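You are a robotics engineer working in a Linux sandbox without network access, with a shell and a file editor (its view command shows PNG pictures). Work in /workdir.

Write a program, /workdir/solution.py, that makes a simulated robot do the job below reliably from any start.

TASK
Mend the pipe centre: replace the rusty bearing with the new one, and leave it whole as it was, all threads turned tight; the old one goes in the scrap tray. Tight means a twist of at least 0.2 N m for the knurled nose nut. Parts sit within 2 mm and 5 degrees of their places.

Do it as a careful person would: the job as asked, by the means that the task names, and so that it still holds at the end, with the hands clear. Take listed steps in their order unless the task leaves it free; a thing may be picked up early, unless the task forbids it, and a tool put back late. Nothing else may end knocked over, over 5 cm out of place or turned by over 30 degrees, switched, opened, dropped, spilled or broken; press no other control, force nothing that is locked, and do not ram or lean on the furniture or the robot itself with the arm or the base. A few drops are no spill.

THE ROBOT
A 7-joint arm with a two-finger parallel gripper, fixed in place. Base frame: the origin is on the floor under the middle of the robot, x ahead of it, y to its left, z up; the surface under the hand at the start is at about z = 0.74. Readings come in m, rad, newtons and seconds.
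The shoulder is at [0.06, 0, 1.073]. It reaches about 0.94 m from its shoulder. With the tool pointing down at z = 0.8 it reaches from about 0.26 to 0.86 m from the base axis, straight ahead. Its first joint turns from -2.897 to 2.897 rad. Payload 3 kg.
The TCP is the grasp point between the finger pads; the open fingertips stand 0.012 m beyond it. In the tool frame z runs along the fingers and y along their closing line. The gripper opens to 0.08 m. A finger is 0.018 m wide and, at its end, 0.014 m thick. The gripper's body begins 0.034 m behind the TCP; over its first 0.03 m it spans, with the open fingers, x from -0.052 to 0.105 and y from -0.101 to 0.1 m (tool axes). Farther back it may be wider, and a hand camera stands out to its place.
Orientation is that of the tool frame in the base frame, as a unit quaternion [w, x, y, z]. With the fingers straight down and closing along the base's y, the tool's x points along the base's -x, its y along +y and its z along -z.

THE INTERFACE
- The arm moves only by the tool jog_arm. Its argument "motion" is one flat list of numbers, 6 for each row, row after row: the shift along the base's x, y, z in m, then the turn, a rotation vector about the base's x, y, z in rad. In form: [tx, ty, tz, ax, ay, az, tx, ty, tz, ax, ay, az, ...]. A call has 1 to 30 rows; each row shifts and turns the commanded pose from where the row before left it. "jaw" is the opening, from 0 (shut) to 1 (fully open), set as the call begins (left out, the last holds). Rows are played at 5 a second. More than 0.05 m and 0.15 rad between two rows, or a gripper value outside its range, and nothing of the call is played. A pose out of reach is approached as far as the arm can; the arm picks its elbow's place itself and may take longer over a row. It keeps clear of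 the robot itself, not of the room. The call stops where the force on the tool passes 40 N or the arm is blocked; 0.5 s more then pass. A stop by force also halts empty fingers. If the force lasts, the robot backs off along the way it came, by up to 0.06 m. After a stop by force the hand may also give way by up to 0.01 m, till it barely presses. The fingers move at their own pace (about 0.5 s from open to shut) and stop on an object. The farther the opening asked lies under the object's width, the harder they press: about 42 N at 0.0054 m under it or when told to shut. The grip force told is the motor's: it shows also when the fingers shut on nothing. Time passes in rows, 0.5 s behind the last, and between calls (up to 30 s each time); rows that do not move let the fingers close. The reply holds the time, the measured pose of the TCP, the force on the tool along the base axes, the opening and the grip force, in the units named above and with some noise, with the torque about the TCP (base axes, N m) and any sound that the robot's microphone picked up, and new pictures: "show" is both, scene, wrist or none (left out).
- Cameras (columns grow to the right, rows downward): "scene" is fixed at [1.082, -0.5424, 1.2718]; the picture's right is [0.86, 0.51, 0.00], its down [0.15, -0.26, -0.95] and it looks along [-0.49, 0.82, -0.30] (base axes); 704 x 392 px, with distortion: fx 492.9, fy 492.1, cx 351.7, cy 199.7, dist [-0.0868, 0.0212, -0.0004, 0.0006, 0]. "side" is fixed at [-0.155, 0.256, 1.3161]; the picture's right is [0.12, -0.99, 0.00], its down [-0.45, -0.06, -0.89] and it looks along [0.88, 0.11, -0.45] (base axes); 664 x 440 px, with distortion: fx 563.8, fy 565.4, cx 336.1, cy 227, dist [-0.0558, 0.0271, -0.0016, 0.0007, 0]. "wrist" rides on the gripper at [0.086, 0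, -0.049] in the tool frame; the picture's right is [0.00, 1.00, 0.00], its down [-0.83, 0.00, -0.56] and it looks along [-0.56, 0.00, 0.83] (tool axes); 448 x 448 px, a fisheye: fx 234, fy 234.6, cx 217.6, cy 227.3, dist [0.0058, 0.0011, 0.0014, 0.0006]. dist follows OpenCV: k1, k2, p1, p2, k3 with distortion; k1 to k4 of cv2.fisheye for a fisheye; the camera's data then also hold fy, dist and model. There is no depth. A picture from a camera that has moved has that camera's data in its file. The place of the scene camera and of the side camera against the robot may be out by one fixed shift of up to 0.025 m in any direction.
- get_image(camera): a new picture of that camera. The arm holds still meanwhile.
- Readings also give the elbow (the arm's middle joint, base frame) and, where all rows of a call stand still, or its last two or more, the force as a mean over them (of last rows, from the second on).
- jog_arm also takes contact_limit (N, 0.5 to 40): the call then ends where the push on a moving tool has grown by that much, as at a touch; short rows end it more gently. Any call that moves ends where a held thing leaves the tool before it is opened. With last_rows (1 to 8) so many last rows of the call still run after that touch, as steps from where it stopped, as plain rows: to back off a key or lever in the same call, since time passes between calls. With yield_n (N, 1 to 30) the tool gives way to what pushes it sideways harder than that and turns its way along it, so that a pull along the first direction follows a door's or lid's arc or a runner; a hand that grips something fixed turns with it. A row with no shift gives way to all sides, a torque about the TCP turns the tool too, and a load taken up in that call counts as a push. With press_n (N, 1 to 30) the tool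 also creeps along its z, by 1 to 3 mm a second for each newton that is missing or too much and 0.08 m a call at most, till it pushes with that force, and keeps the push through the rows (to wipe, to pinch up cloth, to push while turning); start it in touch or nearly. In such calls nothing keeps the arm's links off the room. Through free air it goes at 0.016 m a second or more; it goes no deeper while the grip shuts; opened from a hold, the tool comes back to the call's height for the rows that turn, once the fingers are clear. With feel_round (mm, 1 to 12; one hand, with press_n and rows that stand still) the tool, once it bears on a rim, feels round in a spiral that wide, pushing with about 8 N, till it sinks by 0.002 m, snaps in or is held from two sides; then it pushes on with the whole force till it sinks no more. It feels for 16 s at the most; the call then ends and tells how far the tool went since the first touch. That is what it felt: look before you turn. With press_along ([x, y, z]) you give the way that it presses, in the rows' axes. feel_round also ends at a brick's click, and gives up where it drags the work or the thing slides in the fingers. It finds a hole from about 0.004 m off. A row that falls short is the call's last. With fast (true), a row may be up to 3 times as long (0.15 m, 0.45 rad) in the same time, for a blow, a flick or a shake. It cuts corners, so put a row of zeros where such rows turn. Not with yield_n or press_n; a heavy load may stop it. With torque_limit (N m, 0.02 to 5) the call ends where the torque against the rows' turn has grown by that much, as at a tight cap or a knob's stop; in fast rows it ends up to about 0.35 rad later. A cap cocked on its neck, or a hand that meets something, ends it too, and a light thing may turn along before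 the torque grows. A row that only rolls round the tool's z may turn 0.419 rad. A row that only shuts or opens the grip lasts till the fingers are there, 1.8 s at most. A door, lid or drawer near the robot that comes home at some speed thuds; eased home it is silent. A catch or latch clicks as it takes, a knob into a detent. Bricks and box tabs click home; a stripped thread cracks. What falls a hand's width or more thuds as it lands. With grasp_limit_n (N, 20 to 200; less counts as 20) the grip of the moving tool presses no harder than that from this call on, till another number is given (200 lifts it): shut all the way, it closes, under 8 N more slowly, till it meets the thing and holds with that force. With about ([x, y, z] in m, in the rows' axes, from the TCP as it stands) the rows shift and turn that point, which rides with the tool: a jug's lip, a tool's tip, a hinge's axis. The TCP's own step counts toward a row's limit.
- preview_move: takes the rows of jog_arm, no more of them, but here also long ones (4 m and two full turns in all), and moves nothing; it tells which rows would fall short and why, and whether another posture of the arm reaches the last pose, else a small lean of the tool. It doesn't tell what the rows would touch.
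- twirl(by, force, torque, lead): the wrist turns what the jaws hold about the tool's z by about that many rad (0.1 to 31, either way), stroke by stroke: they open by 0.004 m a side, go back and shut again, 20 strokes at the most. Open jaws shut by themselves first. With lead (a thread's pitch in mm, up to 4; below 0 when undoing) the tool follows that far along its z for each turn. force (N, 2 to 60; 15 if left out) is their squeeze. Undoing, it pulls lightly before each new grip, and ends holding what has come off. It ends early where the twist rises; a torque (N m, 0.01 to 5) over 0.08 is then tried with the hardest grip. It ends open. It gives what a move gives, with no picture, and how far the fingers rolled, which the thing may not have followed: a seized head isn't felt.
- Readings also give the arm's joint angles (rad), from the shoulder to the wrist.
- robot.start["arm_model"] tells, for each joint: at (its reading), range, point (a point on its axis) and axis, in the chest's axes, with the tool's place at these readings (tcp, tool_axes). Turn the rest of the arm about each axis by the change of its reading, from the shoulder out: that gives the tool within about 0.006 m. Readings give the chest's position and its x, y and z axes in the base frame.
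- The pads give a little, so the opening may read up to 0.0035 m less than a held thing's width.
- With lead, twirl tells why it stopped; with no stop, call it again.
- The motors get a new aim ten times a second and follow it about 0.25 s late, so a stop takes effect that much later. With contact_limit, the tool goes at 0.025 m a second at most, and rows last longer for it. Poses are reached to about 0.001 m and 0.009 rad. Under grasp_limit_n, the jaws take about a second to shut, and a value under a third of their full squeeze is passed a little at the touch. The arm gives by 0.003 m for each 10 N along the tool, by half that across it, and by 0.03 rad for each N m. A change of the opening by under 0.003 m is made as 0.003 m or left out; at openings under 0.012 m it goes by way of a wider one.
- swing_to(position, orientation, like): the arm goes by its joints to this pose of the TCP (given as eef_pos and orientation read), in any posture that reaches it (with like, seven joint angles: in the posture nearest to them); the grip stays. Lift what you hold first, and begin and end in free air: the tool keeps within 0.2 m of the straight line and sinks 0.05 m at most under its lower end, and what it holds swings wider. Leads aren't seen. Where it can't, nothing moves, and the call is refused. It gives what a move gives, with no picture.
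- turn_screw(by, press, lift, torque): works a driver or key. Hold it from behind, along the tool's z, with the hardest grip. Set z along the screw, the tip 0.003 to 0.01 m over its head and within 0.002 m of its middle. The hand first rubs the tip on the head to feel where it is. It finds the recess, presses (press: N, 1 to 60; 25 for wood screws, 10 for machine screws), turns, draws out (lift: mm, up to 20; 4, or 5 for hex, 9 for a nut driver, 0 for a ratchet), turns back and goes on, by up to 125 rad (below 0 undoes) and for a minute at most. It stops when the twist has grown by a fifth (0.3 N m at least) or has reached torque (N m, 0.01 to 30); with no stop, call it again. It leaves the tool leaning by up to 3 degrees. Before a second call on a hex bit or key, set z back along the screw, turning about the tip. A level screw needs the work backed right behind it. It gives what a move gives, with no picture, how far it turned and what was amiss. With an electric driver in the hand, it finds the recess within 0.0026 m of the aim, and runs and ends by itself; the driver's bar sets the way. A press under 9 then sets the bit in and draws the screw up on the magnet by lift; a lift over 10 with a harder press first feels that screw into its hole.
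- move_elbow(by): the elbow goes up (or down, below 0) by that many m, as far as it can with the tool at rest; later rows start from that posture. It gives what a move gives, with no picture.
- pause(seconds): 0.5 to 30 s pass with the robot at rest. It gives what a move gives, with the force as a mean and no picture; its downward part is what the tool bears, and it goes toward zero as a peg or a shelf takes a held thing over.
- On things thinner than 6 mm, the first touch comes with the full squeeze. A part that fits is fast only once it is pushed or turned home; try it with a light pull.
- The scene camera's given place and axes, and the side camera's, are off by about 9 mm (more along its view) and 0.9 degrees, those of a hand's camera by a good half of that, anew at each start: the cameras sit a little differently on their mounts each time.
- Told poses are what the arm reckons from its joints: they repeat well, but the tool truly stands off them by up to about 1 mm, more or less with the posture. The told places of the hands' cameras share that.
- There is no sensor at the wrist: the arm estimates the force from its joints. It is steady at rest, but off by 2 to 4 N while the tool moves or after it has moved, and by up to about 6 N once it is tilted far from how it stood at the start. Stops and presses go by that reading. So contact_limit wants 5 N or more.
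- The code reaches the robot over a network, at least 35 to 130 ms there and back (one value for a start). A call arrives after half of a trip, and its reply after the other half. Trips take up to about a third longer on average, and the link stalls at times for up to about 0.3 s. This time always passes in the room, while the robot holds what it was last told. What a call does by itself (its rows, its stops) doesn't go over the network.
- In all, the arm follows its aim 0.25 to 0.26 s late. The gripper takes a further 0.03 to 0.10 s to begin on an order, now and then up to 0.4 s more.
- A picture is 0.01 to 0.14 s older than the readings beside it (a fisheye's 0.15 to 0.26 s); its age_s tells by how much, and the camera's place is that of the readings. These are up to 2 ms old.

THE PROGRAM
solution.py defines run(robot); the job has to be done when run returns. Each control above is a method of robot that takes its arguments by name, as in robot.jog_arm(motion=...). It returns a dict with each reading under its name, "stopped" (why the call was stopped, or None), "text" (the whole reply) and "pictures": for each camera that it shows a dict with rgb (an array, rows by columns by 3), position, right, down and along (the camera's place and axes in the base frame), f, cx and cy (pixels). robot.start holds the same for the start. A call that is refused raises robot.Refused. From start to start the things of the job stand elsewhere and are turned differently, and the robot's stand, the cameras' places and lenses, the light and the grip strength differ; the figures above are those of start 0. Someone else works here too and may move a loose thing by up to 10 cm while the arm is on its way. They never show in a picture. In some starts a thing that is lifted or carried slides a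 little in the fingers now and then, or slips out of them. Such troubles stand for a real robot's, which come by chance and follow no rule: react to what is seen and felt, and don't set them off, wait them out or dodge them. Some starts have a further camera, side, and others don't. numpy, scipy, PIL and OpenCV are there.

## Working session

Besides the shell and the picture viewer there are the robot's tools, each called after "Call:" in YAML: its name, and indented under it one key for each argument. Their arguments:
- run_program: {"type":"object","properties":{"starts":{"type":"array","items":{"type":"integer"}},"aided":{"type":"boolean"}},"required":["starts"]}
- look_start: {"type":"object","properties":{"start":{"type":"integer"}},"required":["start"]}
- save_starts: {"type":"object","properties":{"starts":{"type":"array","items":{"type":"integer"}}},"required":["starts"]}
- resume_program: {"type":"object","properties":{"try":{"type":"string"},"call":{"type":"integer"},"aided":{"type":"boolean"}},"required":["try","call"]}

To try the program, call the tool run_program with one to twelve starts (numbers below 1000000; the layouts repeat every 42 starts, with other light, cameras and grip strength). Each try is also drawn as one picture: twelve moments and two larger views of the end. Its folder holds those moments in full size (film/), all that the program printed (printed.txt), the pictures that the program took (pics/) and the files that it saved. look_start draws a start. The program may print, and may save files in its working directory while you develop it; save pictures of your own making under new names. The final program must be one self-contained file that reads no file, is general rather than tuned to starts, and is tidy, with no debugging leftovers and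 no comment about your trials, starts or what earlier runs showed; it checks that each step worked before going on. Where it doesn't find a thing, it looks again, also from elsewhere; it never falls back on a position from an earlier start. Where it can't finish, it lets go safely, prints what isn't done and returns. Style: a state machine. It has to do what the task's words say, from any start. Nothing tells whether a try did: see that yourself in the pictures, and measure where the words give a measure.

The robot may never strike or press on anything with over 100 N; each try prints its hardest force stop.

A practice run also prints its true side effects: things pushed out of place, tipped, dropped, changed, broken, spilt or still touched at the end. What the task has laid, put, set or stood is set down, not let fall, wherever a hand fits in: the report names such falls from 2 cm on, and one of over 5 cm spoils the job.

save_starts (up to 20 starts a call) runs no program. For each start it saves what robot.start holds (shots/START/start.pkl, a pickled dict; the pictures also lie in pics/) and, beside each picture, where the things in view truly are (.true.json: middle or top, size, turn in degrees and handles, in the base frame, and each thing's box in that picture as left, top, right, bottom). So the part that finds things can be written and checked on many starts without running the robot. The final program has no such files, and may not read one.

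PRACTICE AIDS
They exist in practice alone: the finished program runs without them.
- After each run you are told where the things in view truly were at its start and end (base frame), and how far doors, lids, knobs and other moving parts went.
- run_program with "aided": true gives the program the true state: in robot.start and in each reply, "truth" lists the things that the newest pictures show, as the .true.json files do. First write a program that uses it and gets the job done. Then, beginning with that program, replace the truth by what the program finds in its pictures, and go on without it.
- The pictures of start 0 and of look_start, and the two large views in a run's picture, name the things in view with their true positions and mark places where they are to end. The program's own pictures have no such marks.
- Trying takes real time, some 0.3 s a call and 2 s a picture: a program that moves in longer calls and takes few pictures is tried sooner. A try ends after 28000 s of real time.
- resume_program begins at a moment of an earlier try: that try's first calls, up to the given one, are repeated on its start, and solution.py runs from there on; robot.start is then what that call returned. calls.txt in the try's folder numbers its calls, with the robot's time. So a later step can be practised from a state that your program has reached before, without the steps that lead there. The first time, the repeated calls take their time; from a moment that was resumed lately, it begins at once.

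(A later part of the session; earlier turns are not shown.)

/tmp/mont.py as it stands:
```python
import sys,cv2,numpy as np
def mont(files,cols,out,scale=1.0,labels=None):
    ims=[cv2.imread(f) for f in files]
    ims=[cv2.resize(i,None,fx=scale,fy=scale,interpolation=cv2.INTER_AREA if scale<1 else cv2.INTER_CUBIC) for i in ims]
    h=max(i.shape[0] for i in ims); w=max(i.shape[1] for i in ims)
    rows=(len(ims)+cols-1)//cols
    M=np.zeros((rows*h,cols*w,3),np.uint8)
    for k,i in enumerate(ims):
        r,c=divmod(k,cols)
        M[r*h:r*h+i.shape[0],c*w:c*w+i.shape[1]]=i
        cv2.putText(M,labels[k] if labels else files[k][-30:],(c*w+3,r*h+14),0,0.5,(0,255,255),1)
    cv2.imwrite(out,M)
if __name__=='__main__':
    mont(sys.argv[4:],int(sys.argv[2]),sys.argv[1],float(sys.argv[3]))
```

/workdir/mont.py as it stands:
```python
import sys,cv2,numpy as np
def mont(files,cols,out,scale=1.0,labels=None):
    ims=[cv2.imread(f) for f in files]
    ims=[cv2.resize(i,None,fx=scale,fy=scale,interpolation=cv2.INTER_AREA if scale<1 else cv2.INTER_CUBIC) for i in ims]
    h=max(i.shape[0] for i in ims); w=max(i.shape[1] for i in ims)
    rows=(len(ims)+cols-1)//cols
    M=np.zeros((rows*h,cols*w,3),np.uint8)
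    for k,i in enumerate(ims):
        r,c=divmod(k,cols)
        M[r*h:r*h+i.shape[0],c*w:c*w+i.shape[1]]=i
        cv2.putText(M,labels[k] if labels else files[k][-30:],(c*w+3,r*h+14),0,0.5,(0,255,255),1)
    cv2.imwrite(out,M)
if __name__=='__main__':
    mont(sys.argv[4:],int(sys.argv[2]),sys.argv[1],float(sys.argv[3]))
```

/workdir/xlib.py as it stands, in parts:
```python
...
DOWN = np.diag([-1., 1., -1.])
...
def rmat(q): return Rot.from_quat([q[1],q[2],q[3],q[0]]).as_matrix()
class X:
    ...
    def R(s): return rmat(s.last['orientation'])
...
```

Call:
run_program:
  starts: [19]
  aided: true

```text
start 19: the program ran to its end; ended at 201 s after 32 calls; force stops 0; side effects: centre nut is still touched; picture: runs/005_start19/film.png
truly, at the start (base frame, m): new bearing middle [0.718, 0.21, 0.746], turned 135.0 degrees; centre cone middle [0.64, 0.1, 0.802], turned -90.0 degrees; retaining collar middle [0.64, 0.1, 0.828], turned -90.0 degrees; knurled nose nut middle [0.64, 0.1, 0.838], turned -90.0 degrees; centre scrap top [0.517, -0.174, 0.744], turned -124.0 degrees; scrap tray middle [0.517, -0.174, 0.752], turned -124.0 degrees
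truly, at the end (base frame, m): new bearing middle [0.718, 0.21, 0.746], turned 135.0 degrees; centre cone middle [0.64, 0.1, 0.802], turned -90.0 degrees; retaining collar middle [0.64, 0.1, 0.828], turned -90.0 degrees; knurled nose nut middle [0.64, 0.1, 0.85], turned -40.0 degrees; centre scrap top [0.517, -0.174, 0.744], turned -124.0 degrees; leaflet middle [0.912, 0.083, 0.873], turned -81.0 degrees; scrap tray middle [0.517, -0.174, 0.752], turned -124.0 degrees
0.8452] yaw=-0.002 F=[-1.7, -2.1, 2.1] T=[-0.14, 0.06, 0.06] w=0.0248 g=43.0 tilt=[-0.002 -0.002] stop=None ['mean force: [-1.7, -2.22, 2.02]']
[jog_arm open] t=26.3 p=[0.6412, 0.1003, 0.8452] yaw=-0.002 F=[-0.7, 0.1, 1.3] T=[0.04, 0.28, -0.13] w=0.04 g=0.1 tilt=[-0.002 -0.002] stop=None ['mean force: [-0.84, -0.22, 1.39]']
[jog_arm at] t=27.1 p=[0.6403, 0.1007, 0.8463] yaw=-0.002 F=[-0.8, 0.0, 0.2] T=[-0.11, 0.02, 0.08] w=0.04 g=0.1 tilt=[-0.    -0.002] stop=None []
[jog_arm at] t=28.0 p=[0.6392, 0.0995, 0.8463] yaw=-0.002 F=[-0.8, 1.1, 0.8] T=[-0.19, -0.04, 0.02] w=0.04 g=0.1 tilt=[-0.002 -0.002] stop=None []
[twirl ] t=93.3 p=[0.6395, 0.0991, 0.8506] yaw=4.029 F=[-0.5, 0.8, -0.7] T=[-0.05, -0.05, 0.02] w=0.0389 g=0.0 tilt=[-0.0115  0.0056] stop=None ['mean force: [-0.58, 0.74, -0.72]', 'fingers rolled: -16.581', 'strokes: 6']
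[-0.6, 0.625, 0.787, 2.037, -0.641, 0.754, -3.442]
[jog_arm after] t=94.5 p=[0.6395, 0.0991, 0.8506] yaw=4.029 F=[-0.7, 0.8, -0.8] T=[-0.04, -0.08, -0.01] w=0.0389 g=0.0 tilt=[-0.0115  0.0056] stop=None ['mean force: [-0.58, 0.75, -0.69]']
{'name': 'knurled nose nut', 'centre': [0.64, 0.1, 0.841], 'size': [0.026, 0.026, 0.012], 'yaw': 140.0, 'tilt': 0, 'foot_top_z': [0.835, 0.847]}
[twirl ] t=168.0 p=[0.6397, 0.0994, 0.8548] yaw=4.044 F=[-0.2, 0.3, -0.6] T=[-0.09, 0.03, 0.03] w=0.0389 g=0.1 tilt=[ 0.0026 -0.0054] stop=None ['mean force: [-0.24, 0.29, -0.57]', 'fingers rolled: -15.708', 'strokes: 6']
[-0.583, 0.602, 0.771, 2.046, -0.635, 0.744, -3.456]
[jog_arm after] t=169.2 p=[0.6397, 0.0994, 0.8548] yaw=4.044 F=[-0.2, 0.3, -0.6] T=[-0.1, 0.06, 0.05] w=0.0389 g=0.1 tilt=[ 0.0026 -0.0054] stop=None ['mean force: [-0.23, 0.3, -0.57]']
{'name': 'knurled nose nut', 'centre': [0.64, 0.1, 0.844], 'size': [0.026, 0.026, 0.012], 'yaw': -40.0, 'tilt': 0, 'foot_top_z': [0.838, 0.85]}
[twirl ] t=200.0 p=[0.6405, 0.1005, 0.8603] yaw=4.042 F=[-0.3, 1.2, -0.3] T=[-0.32, 0.05, -0.09] w=0.0248 g=42.5 tilt=[ 0.0017 -0.0081] stop=it has come off its thread and is still held ['fingers rolled: -6.283', 'strokes: 3', 'stopped: it has come off its thread and is still held']
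[-0.583, 0.592, 0.777, 2.042, -0.62, 0.754, -3.461]
[jog_arm after] t=201.3 p=[0.6405, 0.1005, 0.8602] yaw=4.042 F=[-0.3, 1.2, -0.2] T=[-0.33, 0.04, -0.1] w=0.0248 g=42.4 tilt=[ 0.0017 -0.0081] stop=None ['mean force: [-0.27, 1.23, -0.26]']
{'name': 'knurled nose nut', 'centre': [0.64, 0.1, 0.85], 'size': [0.026, 0.026, 0.012], 'yaw': -40.0, 'tilt': 0, 'foot_top_z': [0.844, 0.856]}
```

```bash
cd /workdir; cut -c1-230 runs/005_start19/printed.txt | head -24
```

```text
[jog_arm over] t=1.8 p=[0.6403, 0.1001, 0.988] yaw=-0.000 F=[-0.4, 0.4, 0.7] T=[-0.08, -0.04, -0.13] w=0.0799 g=0.0 tilt=[-0.002 -0.002] stop=None []
[jog_arm over] t=3.2 p=[0.6399, 0.1004, 0.8681] yaw=0.000 F=[-1.6, 0.8, 1.9] T=[-0.23, -0.04, -0.2] w=0.04 g=0.1 tilt=[ 0.    -0.002] stop=None []
[jog_arm at] t=4.1 p=[0.6398, 0.0995, 0.8466] yaw=-0.000 F=[-0.8, -0.8, 1.1] T=[-0.09, -0.08, -0.01] w=0.04 g=0.1 tilt=[-0.002 -0.002] stop=None []
[jog_arm fine] t=4.9 p=[0.6395, 0.0996, 0.8454] yaw=0.000 F=[-0.4, 0.1, 1.1] T=[-0.11, -0.16, -0.04] w=0.04 g=0.0 tilt=[0.    0.006] stop=None []
[jog_arm fine] t=5.8 p=[0.6408, 0.1007, 0.8465] yaw=-0.000 F=[-0.5, 0.7, 0.9] T=[-0.28, -0.04, -0.1] w=0.04 g=0.2 tilt=[-0.002 -0.002] stop=None []
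[jog_arm fine] t=6.6 p=[0.6396, 0.0997, 0.8455] yaw=0.000 F=[-0.2, 0.6, 1.2] T=[-0.1, 0.07, -0.03] w=0.04 g=0.0 tilt=[ 0.008 -0.002] stop=None []
[jog_arm step] t=7.4 p=[0.6394, 0.0997, 0.8454] yaw=0.000 F=[-0.2, 0.5, 1.4] T=[-0.1, 0.09, -0.04] w=0.04 g=0.1 tilt=[ 0.006 -0.002] stop=None []
[jog_arm step] t=8.3 p=[0.6394, 0.0997, 0.8454] yaw=0.000 F=[-0.3, 0.6, 1.5] T=[-0.1, 0.07, -0.04] w=0.04 g=0.0 tilt=[ 0.006 -0.002] stop=None []
[jog_arm step] t=9.1 p=[0.64, 0.1002, 0.846] yaw=0.000 F=[0.5, 1.4, 1.3] T=[-0.22, 0.35, 0.05] w=0.04 g=0.0 tilt=[ 0.006 -0.002] stop=None []
[jog_arm step] t=9.9 p=[0.6401, 0.1001, 0.8459] yaw=0.000 F=[0.2, 1.4, 1.3] T=[-0.24, 0.33, 0.06] w=0.04 g=0.0 tilt=[ 0.006 -0.002] stop=None []
[jog_arm step] t=10.8 p=[0.6401, 0.1001, 0.8459] yaw=0.000 F=[0.4, 1.4, 1.2] T=[-0.24, 0.35, 0.04] w=0.04 g=0.0 tilt=[ 0.006 -0.002] stop=None []
[jog_arm step] t=11.6 p=[0.6401, 0.1001, 0.8459] yaw=0.000 F=[0.3, 1.3, 1.3] T=[-0.24, 0.33, 0.06] w=0.04 g=0.1 tilt=[ 0.006 -0.002] stop=None []
[jog_arm step] t=12.4 p=[0.6401, 0.1001, 0.8459] yaw=0.000 F=[0.5, 1.3, 1.3] T=[-0.24, 0.35, 0.06] w=0.04 g=0.1 tilt=[ 0.006 -0.002] stop=None []
[jog_arm step] t=13.3 p=[0.6401, 0.1001, 0.8459] yaw=0.000 F=[0.4, 1.5, 1.4] T=[-0.25, 0.35, 0.05] w=0.04 g=0.1 tilt=[ 0.006 -0.002] stop=None []
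[jog_arm at] t=14.1 p=[0.6393, 0.0995, 0.8462] yaw=0.000 F=[0.0, 1.3, 1.6] T=[-0.28, 0.25, -0.09] w=0.04 g=0.0 tilt=[0.    0.008] stop=None []
[jog_arm pre] t=15.4 p=[0.6394, 0.0994, 0.8461] yaw=0.000 F=[-0.2, 1.4, 1.5] T=[-0.27, 0.24, -0.08] w=0.04 g=0.0 tilt=[0.    0.008] stop=None ['mean force: [-0.15, 1.42, 1.56]']
[jog_arm grip] t=17.2 p=[0.6394, 0.0997, 0.8461] yaw=0.000 F=[-0.1, 2.8, 1.5] T=[-0.32, 0.22, -0.07] w=0.0248 g=43.4 tilt=[0.    0.008] stop=None ['mean force: [-0.03, 2.29, 1.63]']
[jog_arm gripped] t=18.4 p=[0.6394, 0.0997, 0.8461] yaw=0.000 F=[-0.1, 2.8, 1.6] T=[-0.33, 0.25, -0.07] w=0.0248 g=42.5 tilt=[0.    0.008] stop=None ['mean force: [-0.04, 2.71, 1.63]']
[jog_arm open] t=19.9 p=[0.6394, 0.0997, 0.8461] yaw=0.000 F=[0.0, 1.6, 1.7] T=[-0.32, 0.24, -0.06] w=0.04 g=0.1 tilt=[0.    0.008] stop=None ['mean force: [-0.05, 1.68, 1.64]']
[jog_arm at off] t=20.7 p=[0.641, 0.1005, 0.8449] yaw=-0.000 F=[-1.0, 0.4, 2.0] T=[-0.2, -0.21, 0.1] w=0.04 g=0.1 tilt=[-0.002 -0.002] stop=None []
[jog_arm pre] t=22.0 p=[0.6411, 0.1006, 0.8454] yaw=0.000 F=[-0.9, 0.1, 2.1] T=[-0.16, -0.21, 0.08] w=0.04 g=0.1 tilt=[ 0.    -0.002] stop=None ['mean force: [-0.86, 0.19, 2.14]']
[jog_arm grip] t=23.8 p=[0.641, 0.0997, 0.8452] yaw=-0.002 F=[-1.7, -2.2, 2.1] T=[-0.13, 0.07, 0.02] w=0.0248 g=44.0 tilt=[-0.002 -0.002] stop=None ['mean force: [-1.56, -1.72, 2.08]']
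[jog_arm gripped] t=25.1 p=[0.641, 0.0997, 0.8452] yaw=-0.002 F=[-1.7, -2.1, 2.1] T=[-0.14, 0.06, 0.06] w=0.0248 g=43.0 tilt=[-0.002 -0.002] stop=None ['mean force: [-1.7, -2.22, 2.02]']
[jog_arm open] t=26.3 p=[0.6412, 0.1003, 0.8452] yaw=-0.002 F=[-0.7, 0.1, 1.3] T=[0.04, 0.28, -0.13] w=0.04 g=0.1 tilt=[-0.002 -0.002] stop=None ['mean force: [-0.84, -0.22, 1.39]']
```

```bash
cd /workdir && cat > /tmp/an.py <<'E'
import sys; sys.path.insert(0,'/workdir')
from xlib import *
L=pickle.load(open(sys.argv[1]+'/log.pkl','rb'))
st=pickle.load(open('shots/19/start.pkl','rb'))
p=np.array(st['eef_pos']); R=rmat(st['orientation'])
for n,t,k,r in L:
    if n!='jog_arm': break
    for row in np.reshape(k['motion'],(-1,6)):
        p=p+row[:3]; R=Rot.from_rotvec(row[3:]).as_matrix()@R
    m=np.array(r['eef_pos'])
    print(f"{t:8s}", 'cmd',(p-[.64,.1,.846])*1000,'meas',(m-[.64,.1,.846])*1000, 'diff',(m-p)*1000, 'rc',Rot.from_matrix(R@DOWN).as_rotvec()*1000,'rm',Rot.from_matrix(rmat(r['orientation'])@DOWN).as_rotvec()*1000)
E
python3 /tmp/an.py runs/005_start19 | sed 's/  */ /g'; python3 - <<'E'
import pickle
L=pickle.load(open('/workdir/runs/004_start19/log.pkl','rb'))
print({k:v for k,v in L[0][3]['pictures']['wrist'].items() if k!='rgb'}); print({k:v for k,v in L[0][3].items() if k not in('pictures','truth')})
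E
```

```text
over cmd [ 0. -0. 142.] meas [ 0.3 0.1 142. ] diff [ 0.3 0.1 -0. ] rc [0. 0. 0.] rm [-2. 2. 0.]
over cmd [-0.3 -0.1 22. ] meas [-0.1 0.4 22.1] diff [0.2 0.5 0.1] rc [ 2. -2. 0.] rm [-2. 0. 0.]
at cmd [-0.2 -0.5 -0.1] meas [-0.2 -0.5 0.6] diff [0. 0. 0.7] rc [ 4. -2. -0.002] rm [-2. 2. 0.]
fine cmd [-0. 0. -0.7] meas [-0.5 -0.4 -0.6] diff [-0.5 -0.4 0.1] rc [ 6. -4. 0.] rm [6. 0. 0.]
fine cmd [ 0.5 0.4 -0.1] meas [0.8 0.7 0.5] diff [0.3 0.3 0.6] rc [ 0. -4. 0.012] rm [-2. 2. 0.]
fine cmd [-0.3 -0.3 -0.6] meas [-0.4 -0.3 -0.5] diff [-0.1 -0. 0.1] rc [ 2. -6. 0.008] rm [-2. -8. 0.]
step cmd [-0.1 -0.1 -0.4] meas [-0.6 -0.3 -0.6] diff [-0.5 -0.2 -0.2] rc [ 2. -6. 0.008] rm [-2. -6. 0.]
step cmd [ 0.1 0.1 -0.2] meas [-0.6 -0.3 -0.6] diff [-0.7 -0.4 -0.4] rc [ 2. -6. 0.008] rm [-2. -6. 0.]
step cmd [0.3 0.3 0. ] meas [0. 0.2 0. ] diff [-0.3 -0.1 0. ] rc [ 2. -6. 0.008] rm [-2. -6. 0.]
step cmd [0.5 0.5 0.2] meas [ 0.1 0.1 -0.1] diff [-0.4 -0.4 -0.3] rc [ 2. -6. 0.008] rm [-2. -6. 0.]
step cmd [0.3 0.3 0. ] meas [ 0.1 0.1 -0.1] diff [-0.2 -0.2 -0.1] rc [ 2. -6. 0.008] rm [-2. -6. 0.]
step cmd [ 0.1 0.1 -0.2] meas [ 0.1 0.1 -0.1] diff [ 0. -0. 0.1] rc [ 2. -6. 0.008] rm [-2. -6. 0.]
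step cmd [-0.1 -0.1 -0.4] meas [ 0.1 0.1 -0.1] diff [0.2 0.2 0.3] rc [ 2. -6. 0.008] rm [-2. -6. 0.]
step cmd [-0.3 -0.3 -0.6] meas [ 0.1 0.1 -0.1] diff [0.4 0.4 0.5] rc [ 2. -6. 0.008] rm [-2. -6. 0.]
at cmd [-0.4 -0.4 -0.5] meas [-0.7 -0.5 0.2] diff [-0.3 -0.1 0.7] rc [ 4. -0. -0.004] rm [8. 0. 0.]
pre cmd [-0.4 -0.4 -0.5] meas [-0.6 -0.6 0.1] diff [-0.2 -0.2 0.6] rc [ 4. -0. -0.004] rm [8. 0. 0.]
grip cmd [-0.4 -0.4 -0.5] meas [-0.6 -0.3 0.1] diff [-0.2 0.1 0.6] rc [ 4. -0. -0.004] rm [8. 0. 0.]
gripped cmd [-0.4 -0.4 -0.5] meas [-0.6 -0.3 0.1] diff [-0.2 0.1 0.6] rc [ 4. -0. -0.004] rm [8. 0. 0.]
open cmd [-0.4 -0.4 -0.5] meas [-0.6 -0.3 0.1] diff [-0.2 0.1 0.6] rc [ 4. -0. -0.004] rm [8. 0. 0.]
at off cmd [ 1.2 0.9 -0.6] meas [ 1. 0.5 -1.1] diff [-0.2 -0.4 -0.5] rc [-4. -0. -0.004] rm [-2. 2. 0.]
pre cmd [ 1.2 0.9 -0.6] meas [ 1.1 0.6 -0.6] diff [-0.1 -0.3 0. ] rc [-4. -0. -0.004] rm [-2. 0. 0.]
grip cmd [ 1.2 0.9 -0.6] meas [ 1. -0.3 -0.8] diff [-0.2 -1.2 -0.2] rc [-4. -0. -0.004] rm [-2. 2. -2.]
gripped cmd [ 1.2 0.9 -0.6] meas [ 1. -0.3 -0.8] diff [-0.2 -1.2 -0.2] rc [-4. -0. -0.004] rm [-2. 2. -2.]
open cmd [ 1.2 0.9 -0.6] meas [ 1.2 0.3 -0.8] diff [ 0. -0.6 -0.2] rc [-4. -0. -0.004] rm [-2. 2. -2.]
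at cmd [0. 0.6 0.2] meas [0.3 0.7 0.3] diff [0.3 0.1 0.1] rc [-2.002 -2.006 1.992] rm [-2. 0. -2.]
at cmd [-0.3 -0.1 -0.1] meas [-0.8 -0.5 0.3] diff [-0.5 -0.4 0.4] rc [ 0. -2.012 3.99 ] rm [-2. 2. -2.]
{'position': array([0.5547, 0.1003, 1.0372]), 'right': array([ 8.0e-04,  1.0e+00, -1.4e-03]), 'down': array([8.282e-01, 1.000e-04, 5.603e-01]), 'along': array([ 0.5603, -0.0016, -0.8282]), 'f': 234.0, 'cx': 217.6, 'cy': 227.3, 'fy': 234.6, 'dist': array([0.0058, 0.0011, 0.0014, 0.0006]), 'model': 'fisheye', 'age_s': 0.209}
{'stopped': None, 'text': "clock: 1.8\neef_pos: [0.6403, 0.1001, 0.988]\norientation: [-0.001, 0.0, 1.0, -0.001]\nft_force: [-0.4, 0.4, 0.7]\nwrist_torque: [-0.08, -0.04, -0.13]\nwidth: 0.0799\nfinger_force: 0.0\njoint angles: [0.077, 0.213, 0.098, 2.016, -0.028, 0.916, 0.19]\nelbow: [0.206, 0.0189, 1.3652]\njoints allow a turn about the tool's z of: [1.92, -3.84]\nchest position: [-0.0002, 0.0001, 1.0731]\nchest axes: [[1.0, 0.0, 0.0], [0.0, 1.0, 0.0], [0.0, 0.0, 1.0]]", 'clock': 1.8, 'eef_pos': [0.6403, 0.1001, 0.988], 'orientation': [-0.001, 0.0, 1.0, -0.001], 'ft_force': [-0.4, 0.4, 0.7], 'wrist_torque': [-0.08, -0.04, -0.13], 'width': 0.0799, 'finger_force': 0.0, 'joint angles': [0.077, 0.213, 0.098, 2.016, -0.028, 0.916, 0.19], 'elbow': [0.206, 0.0189, 1.3652], "joints allow a turn about the tool's z of": [1.92, -3.84], 'chest position': [-0.0002, 0.0001, 1.0731], 'chest axes': [[1.0, 0.0, 0.0], [0.0, 1.0, 0.0], [0.0, 0.0, 1.0]]}
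```

```bash
cd /workdir && cat > xlib.py <<'E'
import numpy as np, cv2, pickle, json
from scipy.spatial.transform import Rotation as Rot
np.set_printoptions(precision=4, suppress=True, linewidth=200)
DOWN = np.diag([-1., 1., -1.])
def Rz(a): return Rot.from_rotvec([0,0,a]).as_matrix()
def down(yaw): return Rz(yaw) @ DOWN
def rmat(q): return Rot.from_quat([q[1],q[2],q[3],q[0]]).as_matrix()
class X:
    def __init__(s, robot):
        s.r=robot; s.last=robot.start; s.n=0; s.log=[]; s.sync()
    def sync(s):
        s.cp=s.p; s.cy=s.yaw; s.cR=s.R
    @property
    def p(s): return np.array(s.last['eef_pos'])
    @property
    def R(s): return rmat(s.last['orientation'])
    @property
    def yaw(s):
        M=s.R@DOWN; a=np.arctan2(M[1,0],M[0,0]); q=s.last['joint angles']; b=q[0]+q[2]-q[6]
        return a+2*np.pi*np.round((b-a)/(2*np.pi))
    def call(s,name,tag='',**k):
        r=getattr(s.r,name)(**k); 
        if 'eef_pos' in r: s.last=r
        extra=[l for l in r['text'].split('\n') if not l.startswith(('clock','eef_pos','orientation','ft_force','wrist_torque','width','finger_force','joint angles','elbow','chest','truth','joints allow','stopped','mean force'))]
        print(f"{len(s.log)+1}[{name[:3]} {tag}] t={r.get('clock')} p={r.get('eef_pos')} yaw={s.yaw:.3f} F={r.get('mean force',r.get('ft_force'))} Tz={r.get('wrist_torque',[0]*3)[2]} w={r.get('width')} g={r.get('finger_force')}", r.get('stopped') or '', *extra)
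        s.log.append((name,tag,k,r))
        if name!='jog_arm' or r['stopped'] or 'press_n' in k or 'yield_n' in k: s.sync()
        return r
    def go(s,p=None,yaw=None,R=None,step=0.04,astep=0.14,tag='',**k):
        p=s.cp if p is None else np.array(p,float)
        d=p-s.cp
        if R is None:
            yaw=s.cy if yaw is None else yaw
            dy=yaw-s.cy
            tilt=Rot.from_matrix(down(s.cy)@s.cR.T).as_rotvec()
            a=np.array([0,0,dy])+(tilt if abs(dy)<0.3 else 0)
            s.cy=yaw
        else: a=Rot.from_matrix(R@s.cR.T).as_rotvec()
        n=int(max(1,np.ceil(np.linalg.norm(d)/step),np.ceil(np.linalg.norm(a)/astep)))
        row=list(np.r_[d,a]/n)
        s.cp=p; s.cR=Rot.from_rotvec(a).as_matrix()@s.cR
        while n>0:
            m=min(n,30); n-=m
            r=s.call('jog_arm',tag,motion=[float(v) for v in row*m],**k)
            if r['stopped']: break
        return r
    def z(s,z,**k): return s.go([s.cp[0],s.cp[1],z],**k)
    def still(s,n=3,tag='',**k): return s.call('jog_arm',tag,motion=[0.]*6*n,**k)
    def truth(s,r=None):
        r=r or s.last
        T=r.get('truth')
        return {t['name']:t for t in T} if T else {}
    def tell(s,*names):
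        for n,t in s.truth().items():
            if (not names and n not in('leaflet','scrap tray','centre scrap','shim case')) or n in names: print('    ',n,t.get('centre'),t['size'],t.get('tilt'),t.get('foot_top_z'))
    def save(s): pickle.dump(s.log,open('log.pkl','wb'))
E
cat > exp1.py <<'E'
def run(robot):
    x=X(robot)
    c=np.array([.64,.1])
    def park(xy,ztcp):
        x.z(0.92,tag='up',show='wrist')
        x.go([*xy,0.92],yaw=0,tag='over')
        x.z(ztcp+0.006,tag='down')
        x.z(ztcp-0.004,tag='touch',step=0.002,contact_limit=6)
        x.still(3,tag='open',jaw=min(1,x.last['width']/.08+.25))
        x.z(ztcp+0.04,tag='up',show='wrist')
        x.z(0.92,tag='up')
    try:
        park([.5,.25],.754)
        x.go([*c,.88],jaw=.6,show='wrist'); x.tell()
        x.z(.8375,contact_limit=8,tag='collar')
        x.still(5,'grip',jaw=0,grasp_limit_n=40,show='wrist')
        x.z(.85,step=.002,tag='lift')
        park([.5,.17],.7535)
        x.go([*c,.88],jaw=1,show='wrist'); x.tell()
        x.z(.83,tag='cone')
        x.z(.79,contact_limit=6,tag='palm?',show='both')
    finally:
        x.save()
E
cat xlib.py exp1.py > solution.py
```

```text
(no output)
```

Call:
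resume_program:
  try: "runs/005_start19"
  call: 32
  aided: true

```text
start 19: the program ran to its end; ended at 239 s after 21 calls; force stops 0; side effects: none; picture: runs/006_start19/film.png
truly, at the start (base frame, m): new bearing middle [0.718, 0.21, 0.746], turned 135.0 degrees; centre cone middle [0.64, 0.1, 0.802], turned -90.0 degrees; retaining collar middle [0.64, 0.1, 0.828], turned -90.0 degrees; knurled nose nut middle [0.64, 0.1, 0.838], turned -90.0 degrees; centre scrap top [0.517, -0.174, 0.744], turned -124.0 degrees; scrap tray middle [0.517, -0.174, 0.752], turned -124.0 degrees
truly, at the end (base frame, m): new bearing middle [0.718, 0.21, 0.746], turned 135.0 degrees; centre cone middle [0.64, 0.1, 0.802], turned -90.0 degrees; retaining collar middle [0.5, 0.17, 0.744], turned -90.0 degrees; knurled nose nut middle [0.5, 0.17, 0.754], turned -51.0 degrees; centre scrap top [0.517, -0.174, 0.744], turned -124.0 degrees; leaflet middle [0.912, 0.083, 0.873], turned -81.0 degrees; scrap tray middle [0.517, -0.174, 0.752], turned -124.0 degrees
p=[0.5004, 0.2512, 0.9197] yaw=-0.002 F=[-1.6, 0.9, 0.0] Tz=-0.05 w=0.0202 g=0.1 
8[jog ] t=218.4 p=[0.6403, 0.0996, 0.8798] yaw=-0.002 F=[-1.0, 1.2, 1.3] Tz=0.03 w=0.0479 g=0.1 
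     new bearing [0.718, 0.21, 0.746] [0.04, 0.04, 0.012] 0 [0.74, 0.752]
     centre cone [0.64, 0.1, 0.802] [0.058, 0.058, 0.041] 0 [0.782, 0.823]
     retaining collar [0.64, 0.1, 0.828] [0.028, 0.028, 0.008] 0 [0.824, 0.832]
     knurled nose nut [0.64, 0.1, 0.845] [0.026, 0.026, 0.012] 0 [0.839, 0.851]
9[jog collar] t=220.8 p=[0.6402, 0.0999, 0.8374] yaw=-0.004 F=[-0.8, 0.9, 1.3] Tz=0.02 w=0.0479 g=0.1 
10[jog grip] t=222.6 p=[0.64, 0.0999, 0.8376] yaw=-0.004 F=[-1.04, 0.84, 2.15] Tz=0.02 w=0.0266 g=42.8 
11[jog lift] t=224.7 p=[0.6398, 0.0998, 0.8499] yaw=-0.002 F=[0.7, 0.9, -0.6] Tz=0.02 w=0.0266 g=43.1 
12[jog up] t=225.7 p=[0.6393, 0.0995, 0.9208] yaw=-0.004 F=[-0.5, 0.7, -0.5] Tz=-0.07 w=0.0266 g=42.7 
13[jog over] t=227.2 p=[0.4999, 0.1698, 0.9195] yaw=-0.004 F=[-0.1, 0.2, -1.1] Tz=-0.04 w=0.0266 g=42.8 
14[jog down] t=228.8 p=[0.5001, 0.1694, 0.7589] yaw=-0.002 F=[0.0, 1.3, 0.8] Tz=-0.08 w=0.0266 g=43.0 
15[jog touch] t=230.6 p=[0.4999, 0.1704, 0.7539] yaw=-0.002 F=[-0.3, 0.4, 1.1] Tz=-0.18 w=0.0266 g=42.4 stopped in row 6: the force on the tool changed by as much as was asked; the commanded pose now lies on the row's line, as far along as the tool got
16[jog open] t=232.0 p=[0.4999, 0.1703, 0.7539] yaw=-0.002 F=[-0.51, 0.19, 0.77] Tz=-0.3 w=0.0464 g=0.0 
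17[jog up] t=232.9 p=[0.4997, 0.1701, 0.7935] yaw=0.004 F=[0.1, 0.7, -0.5] Tz=-0.06 w=0.0464 g=0.1 
18[jog up] t=234.3 p=[0.4994, 0.1696, 0.9199] yaw=0.004 F=[0.0, 1.5, -0.2] Tz=-0.1 w=0.0464 g=0.0 
19[jog ] t=236.0 p=[0.6404, 0.0986, 0.8802] yaw=0.006 F=[-0.7, 1.6, 0.5] Tz=0.02 w=0.0796 g=0.0 
     new bearing [0.718, 0.21, 0.746] [0.04, 0.04, 0.012] 0 [0.74, 0.752]
     small front bearing [0.64, 0.1, 0.813] [0.032, 0.032, 0.01] 0 [0.808, 0.818]
     centre cone [0.64, 0.1, 0.802] [0.058, 0.058, 0.041] 0 [0.782, 0.823]
     retaining collar [0.5, 0.17, 0.744] [0.028, 0.028, 0.008] 0 [0.74, 0.748]
     knurled nose nut [0.5, 0.17, 0.754] [0.026, 0.026, 0.012] 0 [0.748, 0.76]
20[jog cone] t=237.0 p=[0.64, 0.0998, 0.8304] yaw=0.006 F=[-1.1, 0.2, 1.2] Tz=0.0 w=0.0796 g=0.0 
21[jog palm?] t=239.0 p=[0.6409, 0.0987, 0.8059] yaw=0.006 F=[0.4, 0.3, 2.0] Tz=-0.09 w=0.0796 g=0.0 stopped in row 1: the force on the tool changed by as much as was asked; the commanded pose now lies on the row's line, as far along as the tool got
```

```bash
cd /workdir && cut -c1-230 runs/006_start19/printed.txt | head -8; ls runs/006_start19/pics/*.png;  python3 mont.py pics/m.png 3 1.3 $(ls runs/006_start19/pics/*_wrist.png | tail -9)
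```

```text
1[jog up] t=202.5 p=[0.6406, 0.1003, 0.9208] yaw=4.042 F=[-0.4, 0.2, -0.2] Tz=-0.06 w=0.0 g=33.3 stopped in row 2: the held thing left the tool; the commanded pose is now the measured one
2[jog over] t=208.9 p=[0.5012, 0.2511, 0.9209] yaw=-0.002 F=[-0.4, 0.0, 1.0] Tz=-0.07 w=0.0 g=33.5 
3[jog down] t=210.5 p=[0.5016, 0.2513, 0.7608] yaw=-0.002 F=[-0.5, 0.6, 1.2] Tz=-0.04 w=0.0 g=33.4 
4[jog touch] t=212.7 p=[0.5016, 0.2514, 0.7523] yaw=-0.002 F=[-1.7, 0.2, 2.0] Tz=-0.01 w=0.0 g=33.0 stopped in row 6: the force on the tool changed by as much as was asked; the commanded pose now lies on the row's line, as far alo
5[jog open] t=214.1 p=[0.5016, 0.2514, 0.7523] yaw=-0.002 F=[-1.13, 0.45, 1.44] Tz=-0.07 w=0.0202 g=0.1 
6[jog up] t=215.2 p=[0.5012, 0.2502, 0.794] yaw=-0.004 F=[-0.7, 1.1, -0.1] Tz=0.03 w=0.0202 g=0.0 
7[jog up] t=216.6 p=[0.5004, 0.2512, 0.9197] yaw=-0.002 F=[-1.6, 0.9, 0.0] Tz=-0.05 w=0.0202 g=0.1 
8[jog ] t=218.4 p=[0.6403, 0.0996, 0.8798] yaw=-0.002 F=[-1.0, 1.2, 1.3] Tz=0.03 w=0.0479 g=0.1 
runs/006_start19/pics/040_wrist.png
runs/006_start19/pics/041_wrist.png
runs/006_start19/pics/047_wrist.png
runs/006_start19/pics/049_wrist.png
runs/006_start19/pics/051_wrist.png
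runs/006_start19/pics/054_wrist.png
runs/006_start19/pics/059_wrist.png
runs/006_start19/pics/061_wrist.png
runs/006_start19/pics/064_scene.png
runs/006_start19/pics/064_wrist.png
```

View /workdir/pics/m.png

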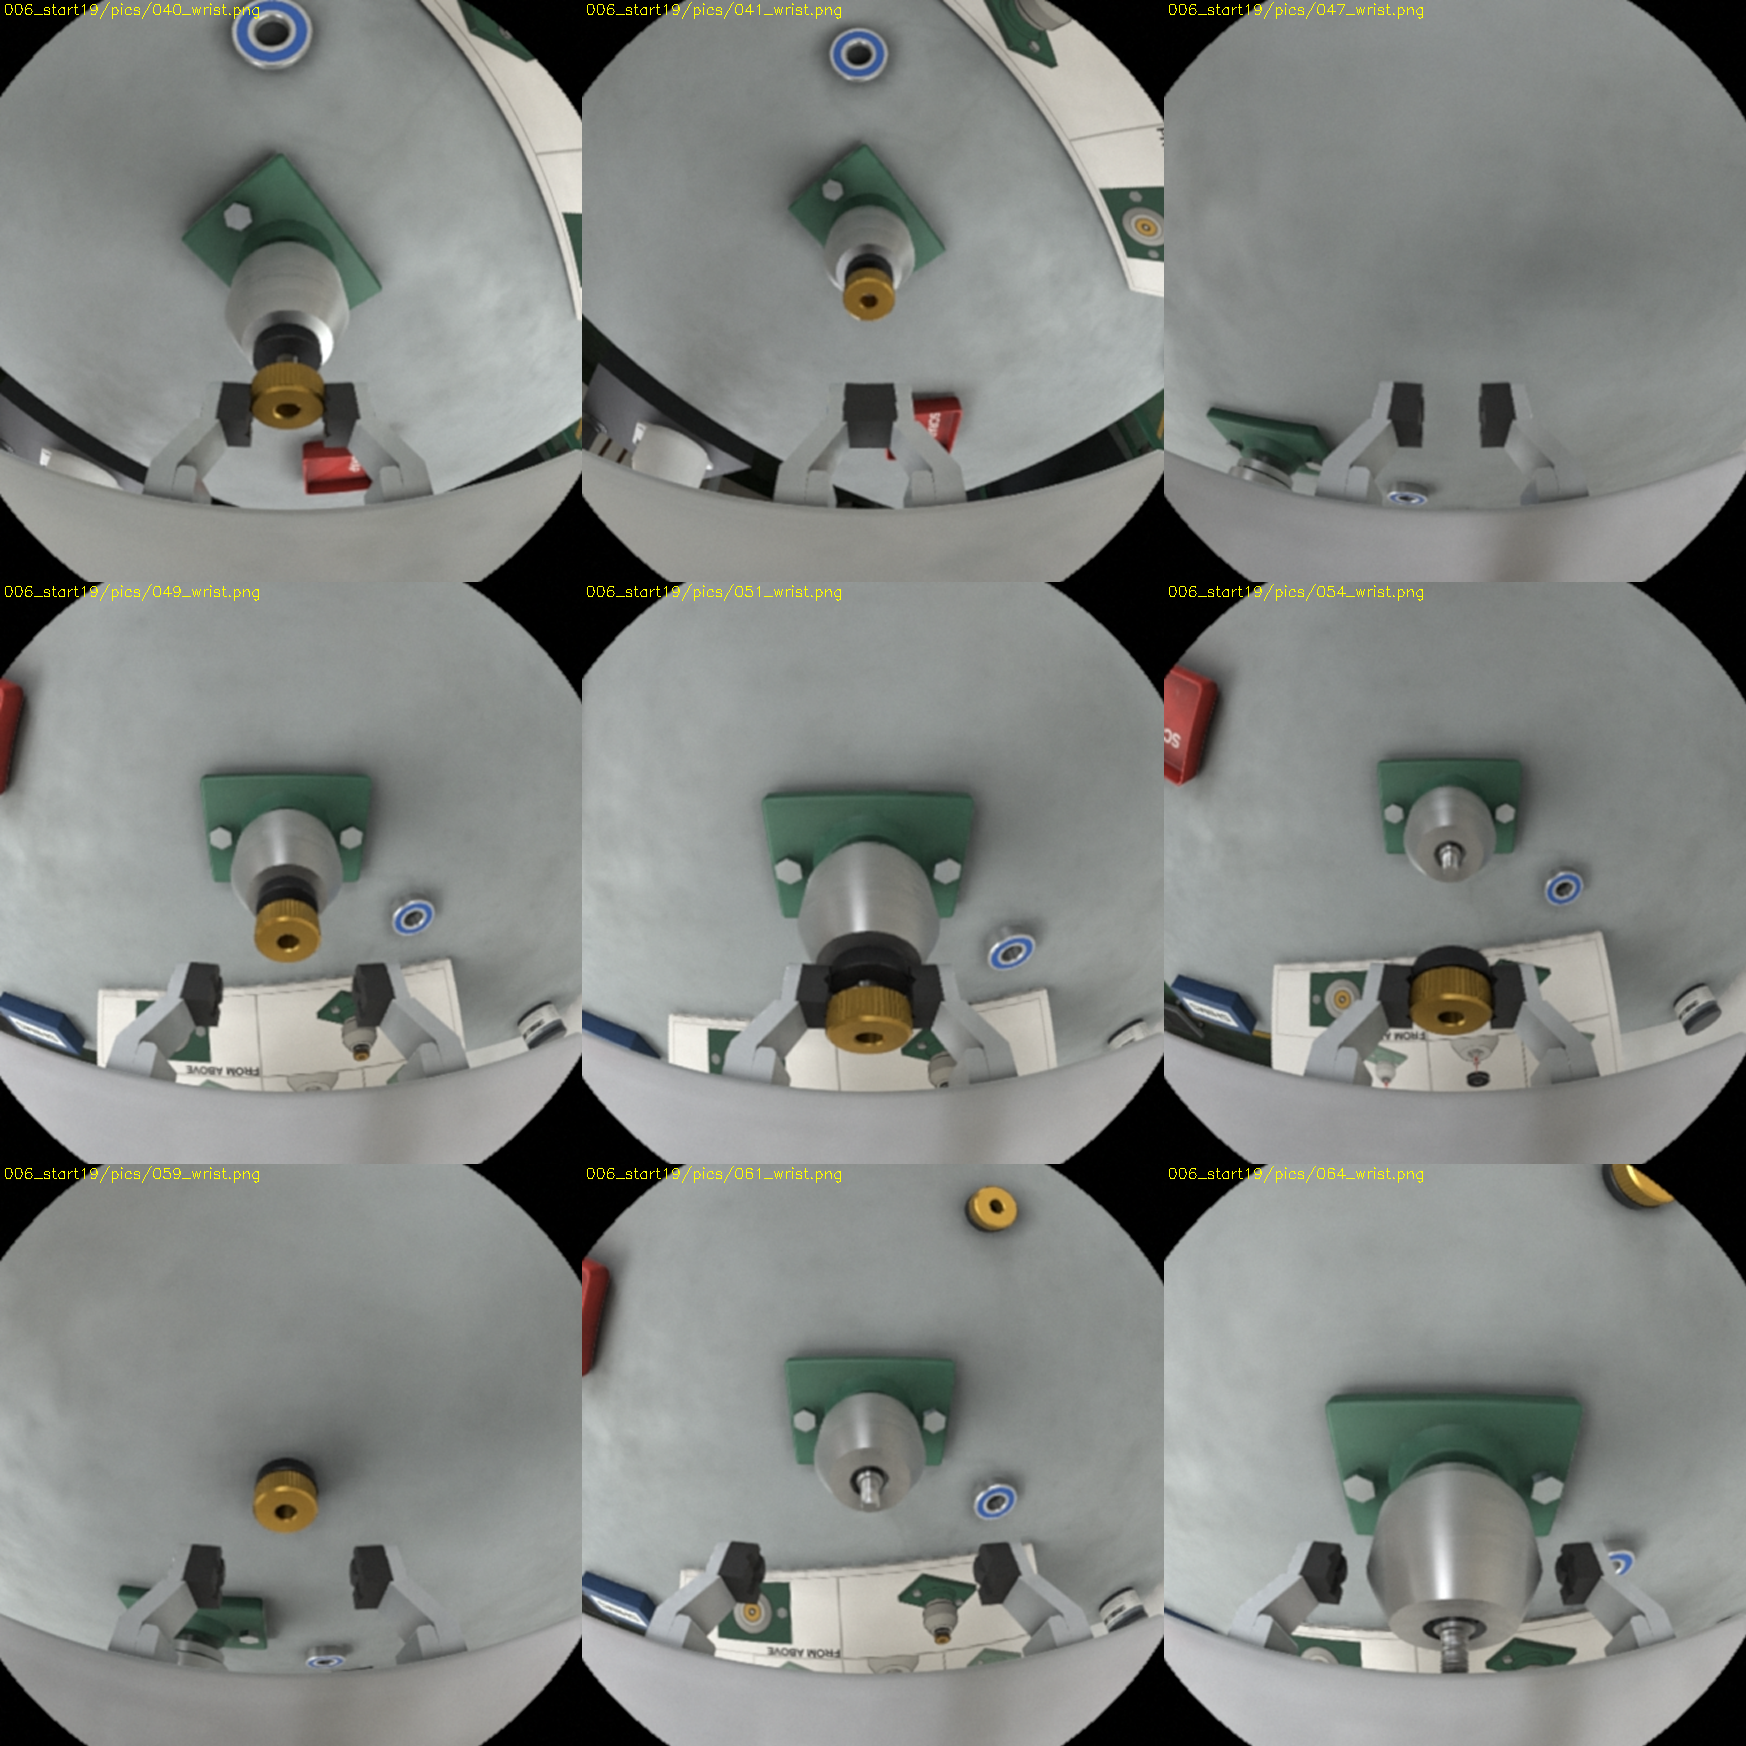

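```bash
cd /workdir && tail -3 runs/006_start19/calls.txt; cat > exp1.py <<'E'
def run(robot):
    x=X(robot)
    c=np.array([.64,.1])
    def park(xy,ztcp):
        x.z(0.90,tag='up',show='wrist',step=.01)
        x.go([*xy,0.90],yaw=0,tag='over')
        x.z(ztcp+0.006,tag='down')
        x.z(ztcp-0.004,tag='touch',step=0.002,contact_limit=6)
        x.still(3,tag='open',jaw=min(1,x.last['width']/.08+.25))
        x.z(ztcp+0.045,tag='up',show='wrist')
        x.z(0.90,tag='up')
    try:
        x.go([*c,.808])
        x.still(5,'grip',jaw=0,grasp_limit_n=60,show='wrist')
        x.z(.83,step=.002,tag='lift')
        park([.5,.28],.766)
        x.go([*c,.87],jaw=.7,show='both'); x.tell()
        x.z(.822,contact_limit=8,tag='small')
        x.still(5,'grip',jaw=0,grasp_limit_n=60,show='wrist')
        x.z(.826,step=.001,tag='lift')
        x.z(.84,step=.002,tag='lift')
        park([.5,.08],.754)
        x.go([*c,.87],jaw=.7,show='both'); x.tell()
        x.z(.809,contact_limit=8,tag='spacer')
        x.still(5,'grip',jaw=0,grasp_limit_n=60,show='wrist')
        x.z(.813,step=.001,tag='lift')
        x.z(.84,step=.002,tag='lift')
        park([.5,.0],.755)
        x.go([*c,.87],jaw=.8,show='both'); x.tell()
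        x.z(.82,show='wrist')
        x.z(.808,contact_limit=8,tag='old',show='wrist')
    finally:
        x.save()
E
cat xlib.py exp1.py > solution.py
```

```text
51 236.0 s jog_arm
52 237.0 s jog_arm
53 239.0 s jog_arm
```

Call:
resume_program:
  try: "runs/006_start19"
  call: 53
  aided: true

```text
start 19: the program ran to its end; ended at 302 s after 37 calls; force stops 1, the hardest at 42 N; side effects: none; picture: runs/007_start19/film.png
truly, at the start (base frame, m): new bearing middle [0.718, 0.21, 0.746], turned 135.0 degrees; centre cone middle [0.64, 0.1, 0.802], turned -90.0 degrees; retaining collar middle [0.64, 0.1, 0.828], turned -90.0 degrees; knurled nose nut middle [0.64, 0.1, 0.838], turned -90.0 degrees; centre scrap top [0.517, -0.174, 0.744], turned -124.0 degrees; scrap tray middle [0.517, -0.174, 0.752], turned -124.0 degrees
truly, at the end (base frame, m): new bearing middle [0.718, 0.21, 0.746], turned 135.0 degrees; bearing spacer middle [0.5, 0.0, 0.746], turned -90.0 degrees; small front bearing middle [0.5, 0.081, 0.745], turned -90.0 degrees; centre cone middle [0.5, 0.279, 0.76], turned -90.0 degrees; retaining collar middle [0.501, 0.17, 0.744], turned -90.0 degrees; knurled nose nut middle [0.5, 0.17, 0.754], turned -42.0 degrees; rusty bearing middle [0.64, 0.1, 0.79], turned -90.0 degrees; centre scrap top [0.517, -0.174, 0.744], turned -124.0 degrees; leaflet middle [0.912, 0.083, 0.873], turned -81.0 degrees; scrap tray middle [0.517, -0.174, 0.752], turned -124.0 degrees
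ip] t=282.3 p=[0.64, 0.0994, 0.8088] yaw=-0.002 F=[-0.39, -0.1, 1.12] Tz=-0.14 w=0.0248 g=43.5  stops so far: 1, the hardest at 42 N
26[jog lift] t=283.7 p=[0.6396, 0.0995, 0.8127] yaw=-0.002 F=[-1.2, -0.6, -0.9] Tz=-0.19 w=0.0248 g=42.9  stops so far: 1, the hardest at 42 N
27[jog lift] t=287.2 p=[0.6395, 0.0995, 0.8393] yaw=-0.002 F=[-0.1, 1.0, -0.6] Tz=-0.16 w=0.0248 g=43.4  stops so far: 1, the hardest at 42 N
28[jog up] t=289.2 p=[0.6395, 0.1002, 0.8994] yaw=-0.002 F=[-0.7, 0.3, -0.7] Tz=-0.07 w=0.0248 g=42.8  stops so far: 1, the hardest at 42 N
29[jog over] t=290.9 p=[0.4992, -0.0001, 0.8995] yaw=-0.002 F=[0.8, 0.4, -0.1] Tz=-0.14 w=0.0248 g=42.5  stops so far: 1, the hardest at 42 N
30[jog down] t=292.3 p=[0.4992, -0.0005, 0.7604] yaw=-0.002 F=[-0.4, 0.7, 1.7] Tz=-0.06 w=0.0248 g=43.2  stops so far: 1, the hardest at 42 N
31[jog touch] t=294.3 p=[0.5003, -0.0004, 0.7528] yaw=-0.002 F=[0.4, 1.2, 1.9] Tz=-0.01 w=0.0248 g=42.4 stopped in row 6: the force on the tool changed by as much as was asked; the commanded pose now lies on the row's line, as far along as the tool got stops so far: 1, the hardest at 42 N
32[jog open] t=295.7 p=[0.4998, -0.0004, 0.7528] yaw=-0.002 F=[-0.03, 0.66, 1.48] Tz=-0.17 w=0.0446 g=0.0  stops so far: 1, the hardest at 42 N
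33[jog up] t=296.8 p=[0.4996, -0.0003, 0.8002] yaw=-0.002 F=[0.3, 0.6, 0.4] Tz=-0.03 w=0.0446 g=0.1  stops so far: 1, the hardest at 42 N
34[jog up] t=298.0 p=[0.4991, -0.0005, 0.9006] yaw=-0.002 F=[-0.9, 0.8, -0.3] Tz=-0.09 w=0.0446 g=0.1  stops so far: 1, the hardest at 42 N
35[jog ] t=299.6 p=[0.6394, 0.1009, 0.8701] yaw=-0.002 F=[-1.0, 0.8, 1.1] Tz=-0.01 w=0.0637 g=0.1  stops so far: 1, the hardest at 42 N
     new bearing [0.718, 0.21, 0.746] [0.04, 0.04, 0.012] 0 [0.74, 0.752]
     bearing spacer [0.5, 0.0, 0.746] [0.026, 0.026, 0.012] 0 [0.74, 0.752]
     small front bearing [0.5, 0.081, 0.745] [0.032, 0.032, 0.01] 0 [0.74, 0.75]
     centre cone [0.5, 0.279, 0.76] [0.058, 0.058, 0.041] 0 [0.74, 0.781]
     retaining collar [0.501, 0.17, 0.744] [0.028, 0.028, 0.008] 0 [0.74, 0.748]
     knurled nose nut [0.5, 0.17, 0.754] [0.026, 0.026, 0.012] 0 [0.748, 0.76]
     rusty bearing [0.64, 0.1, 0.79] [0.04, 0.04, 0.012] 0 [0.784, 0.796]
36[jog ] t=300.7 p=[0.6394, 0.1009, 0.8204] yaw=0.000 F=[-0.5, -0.4, 0.9] Tz=-0.21 w=0.0637 g=0.1  stops so far: 1, the hardest at 42 N
37[jog old] t=301.8 p=[0.6391, 0.1, 0.8078] yaw=-0.002 F=[0.1, 0.7, 0.5] Tz=-0.03 w=0.0637 g=0.0  stops so far: 1, the hardest at 42 N
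```

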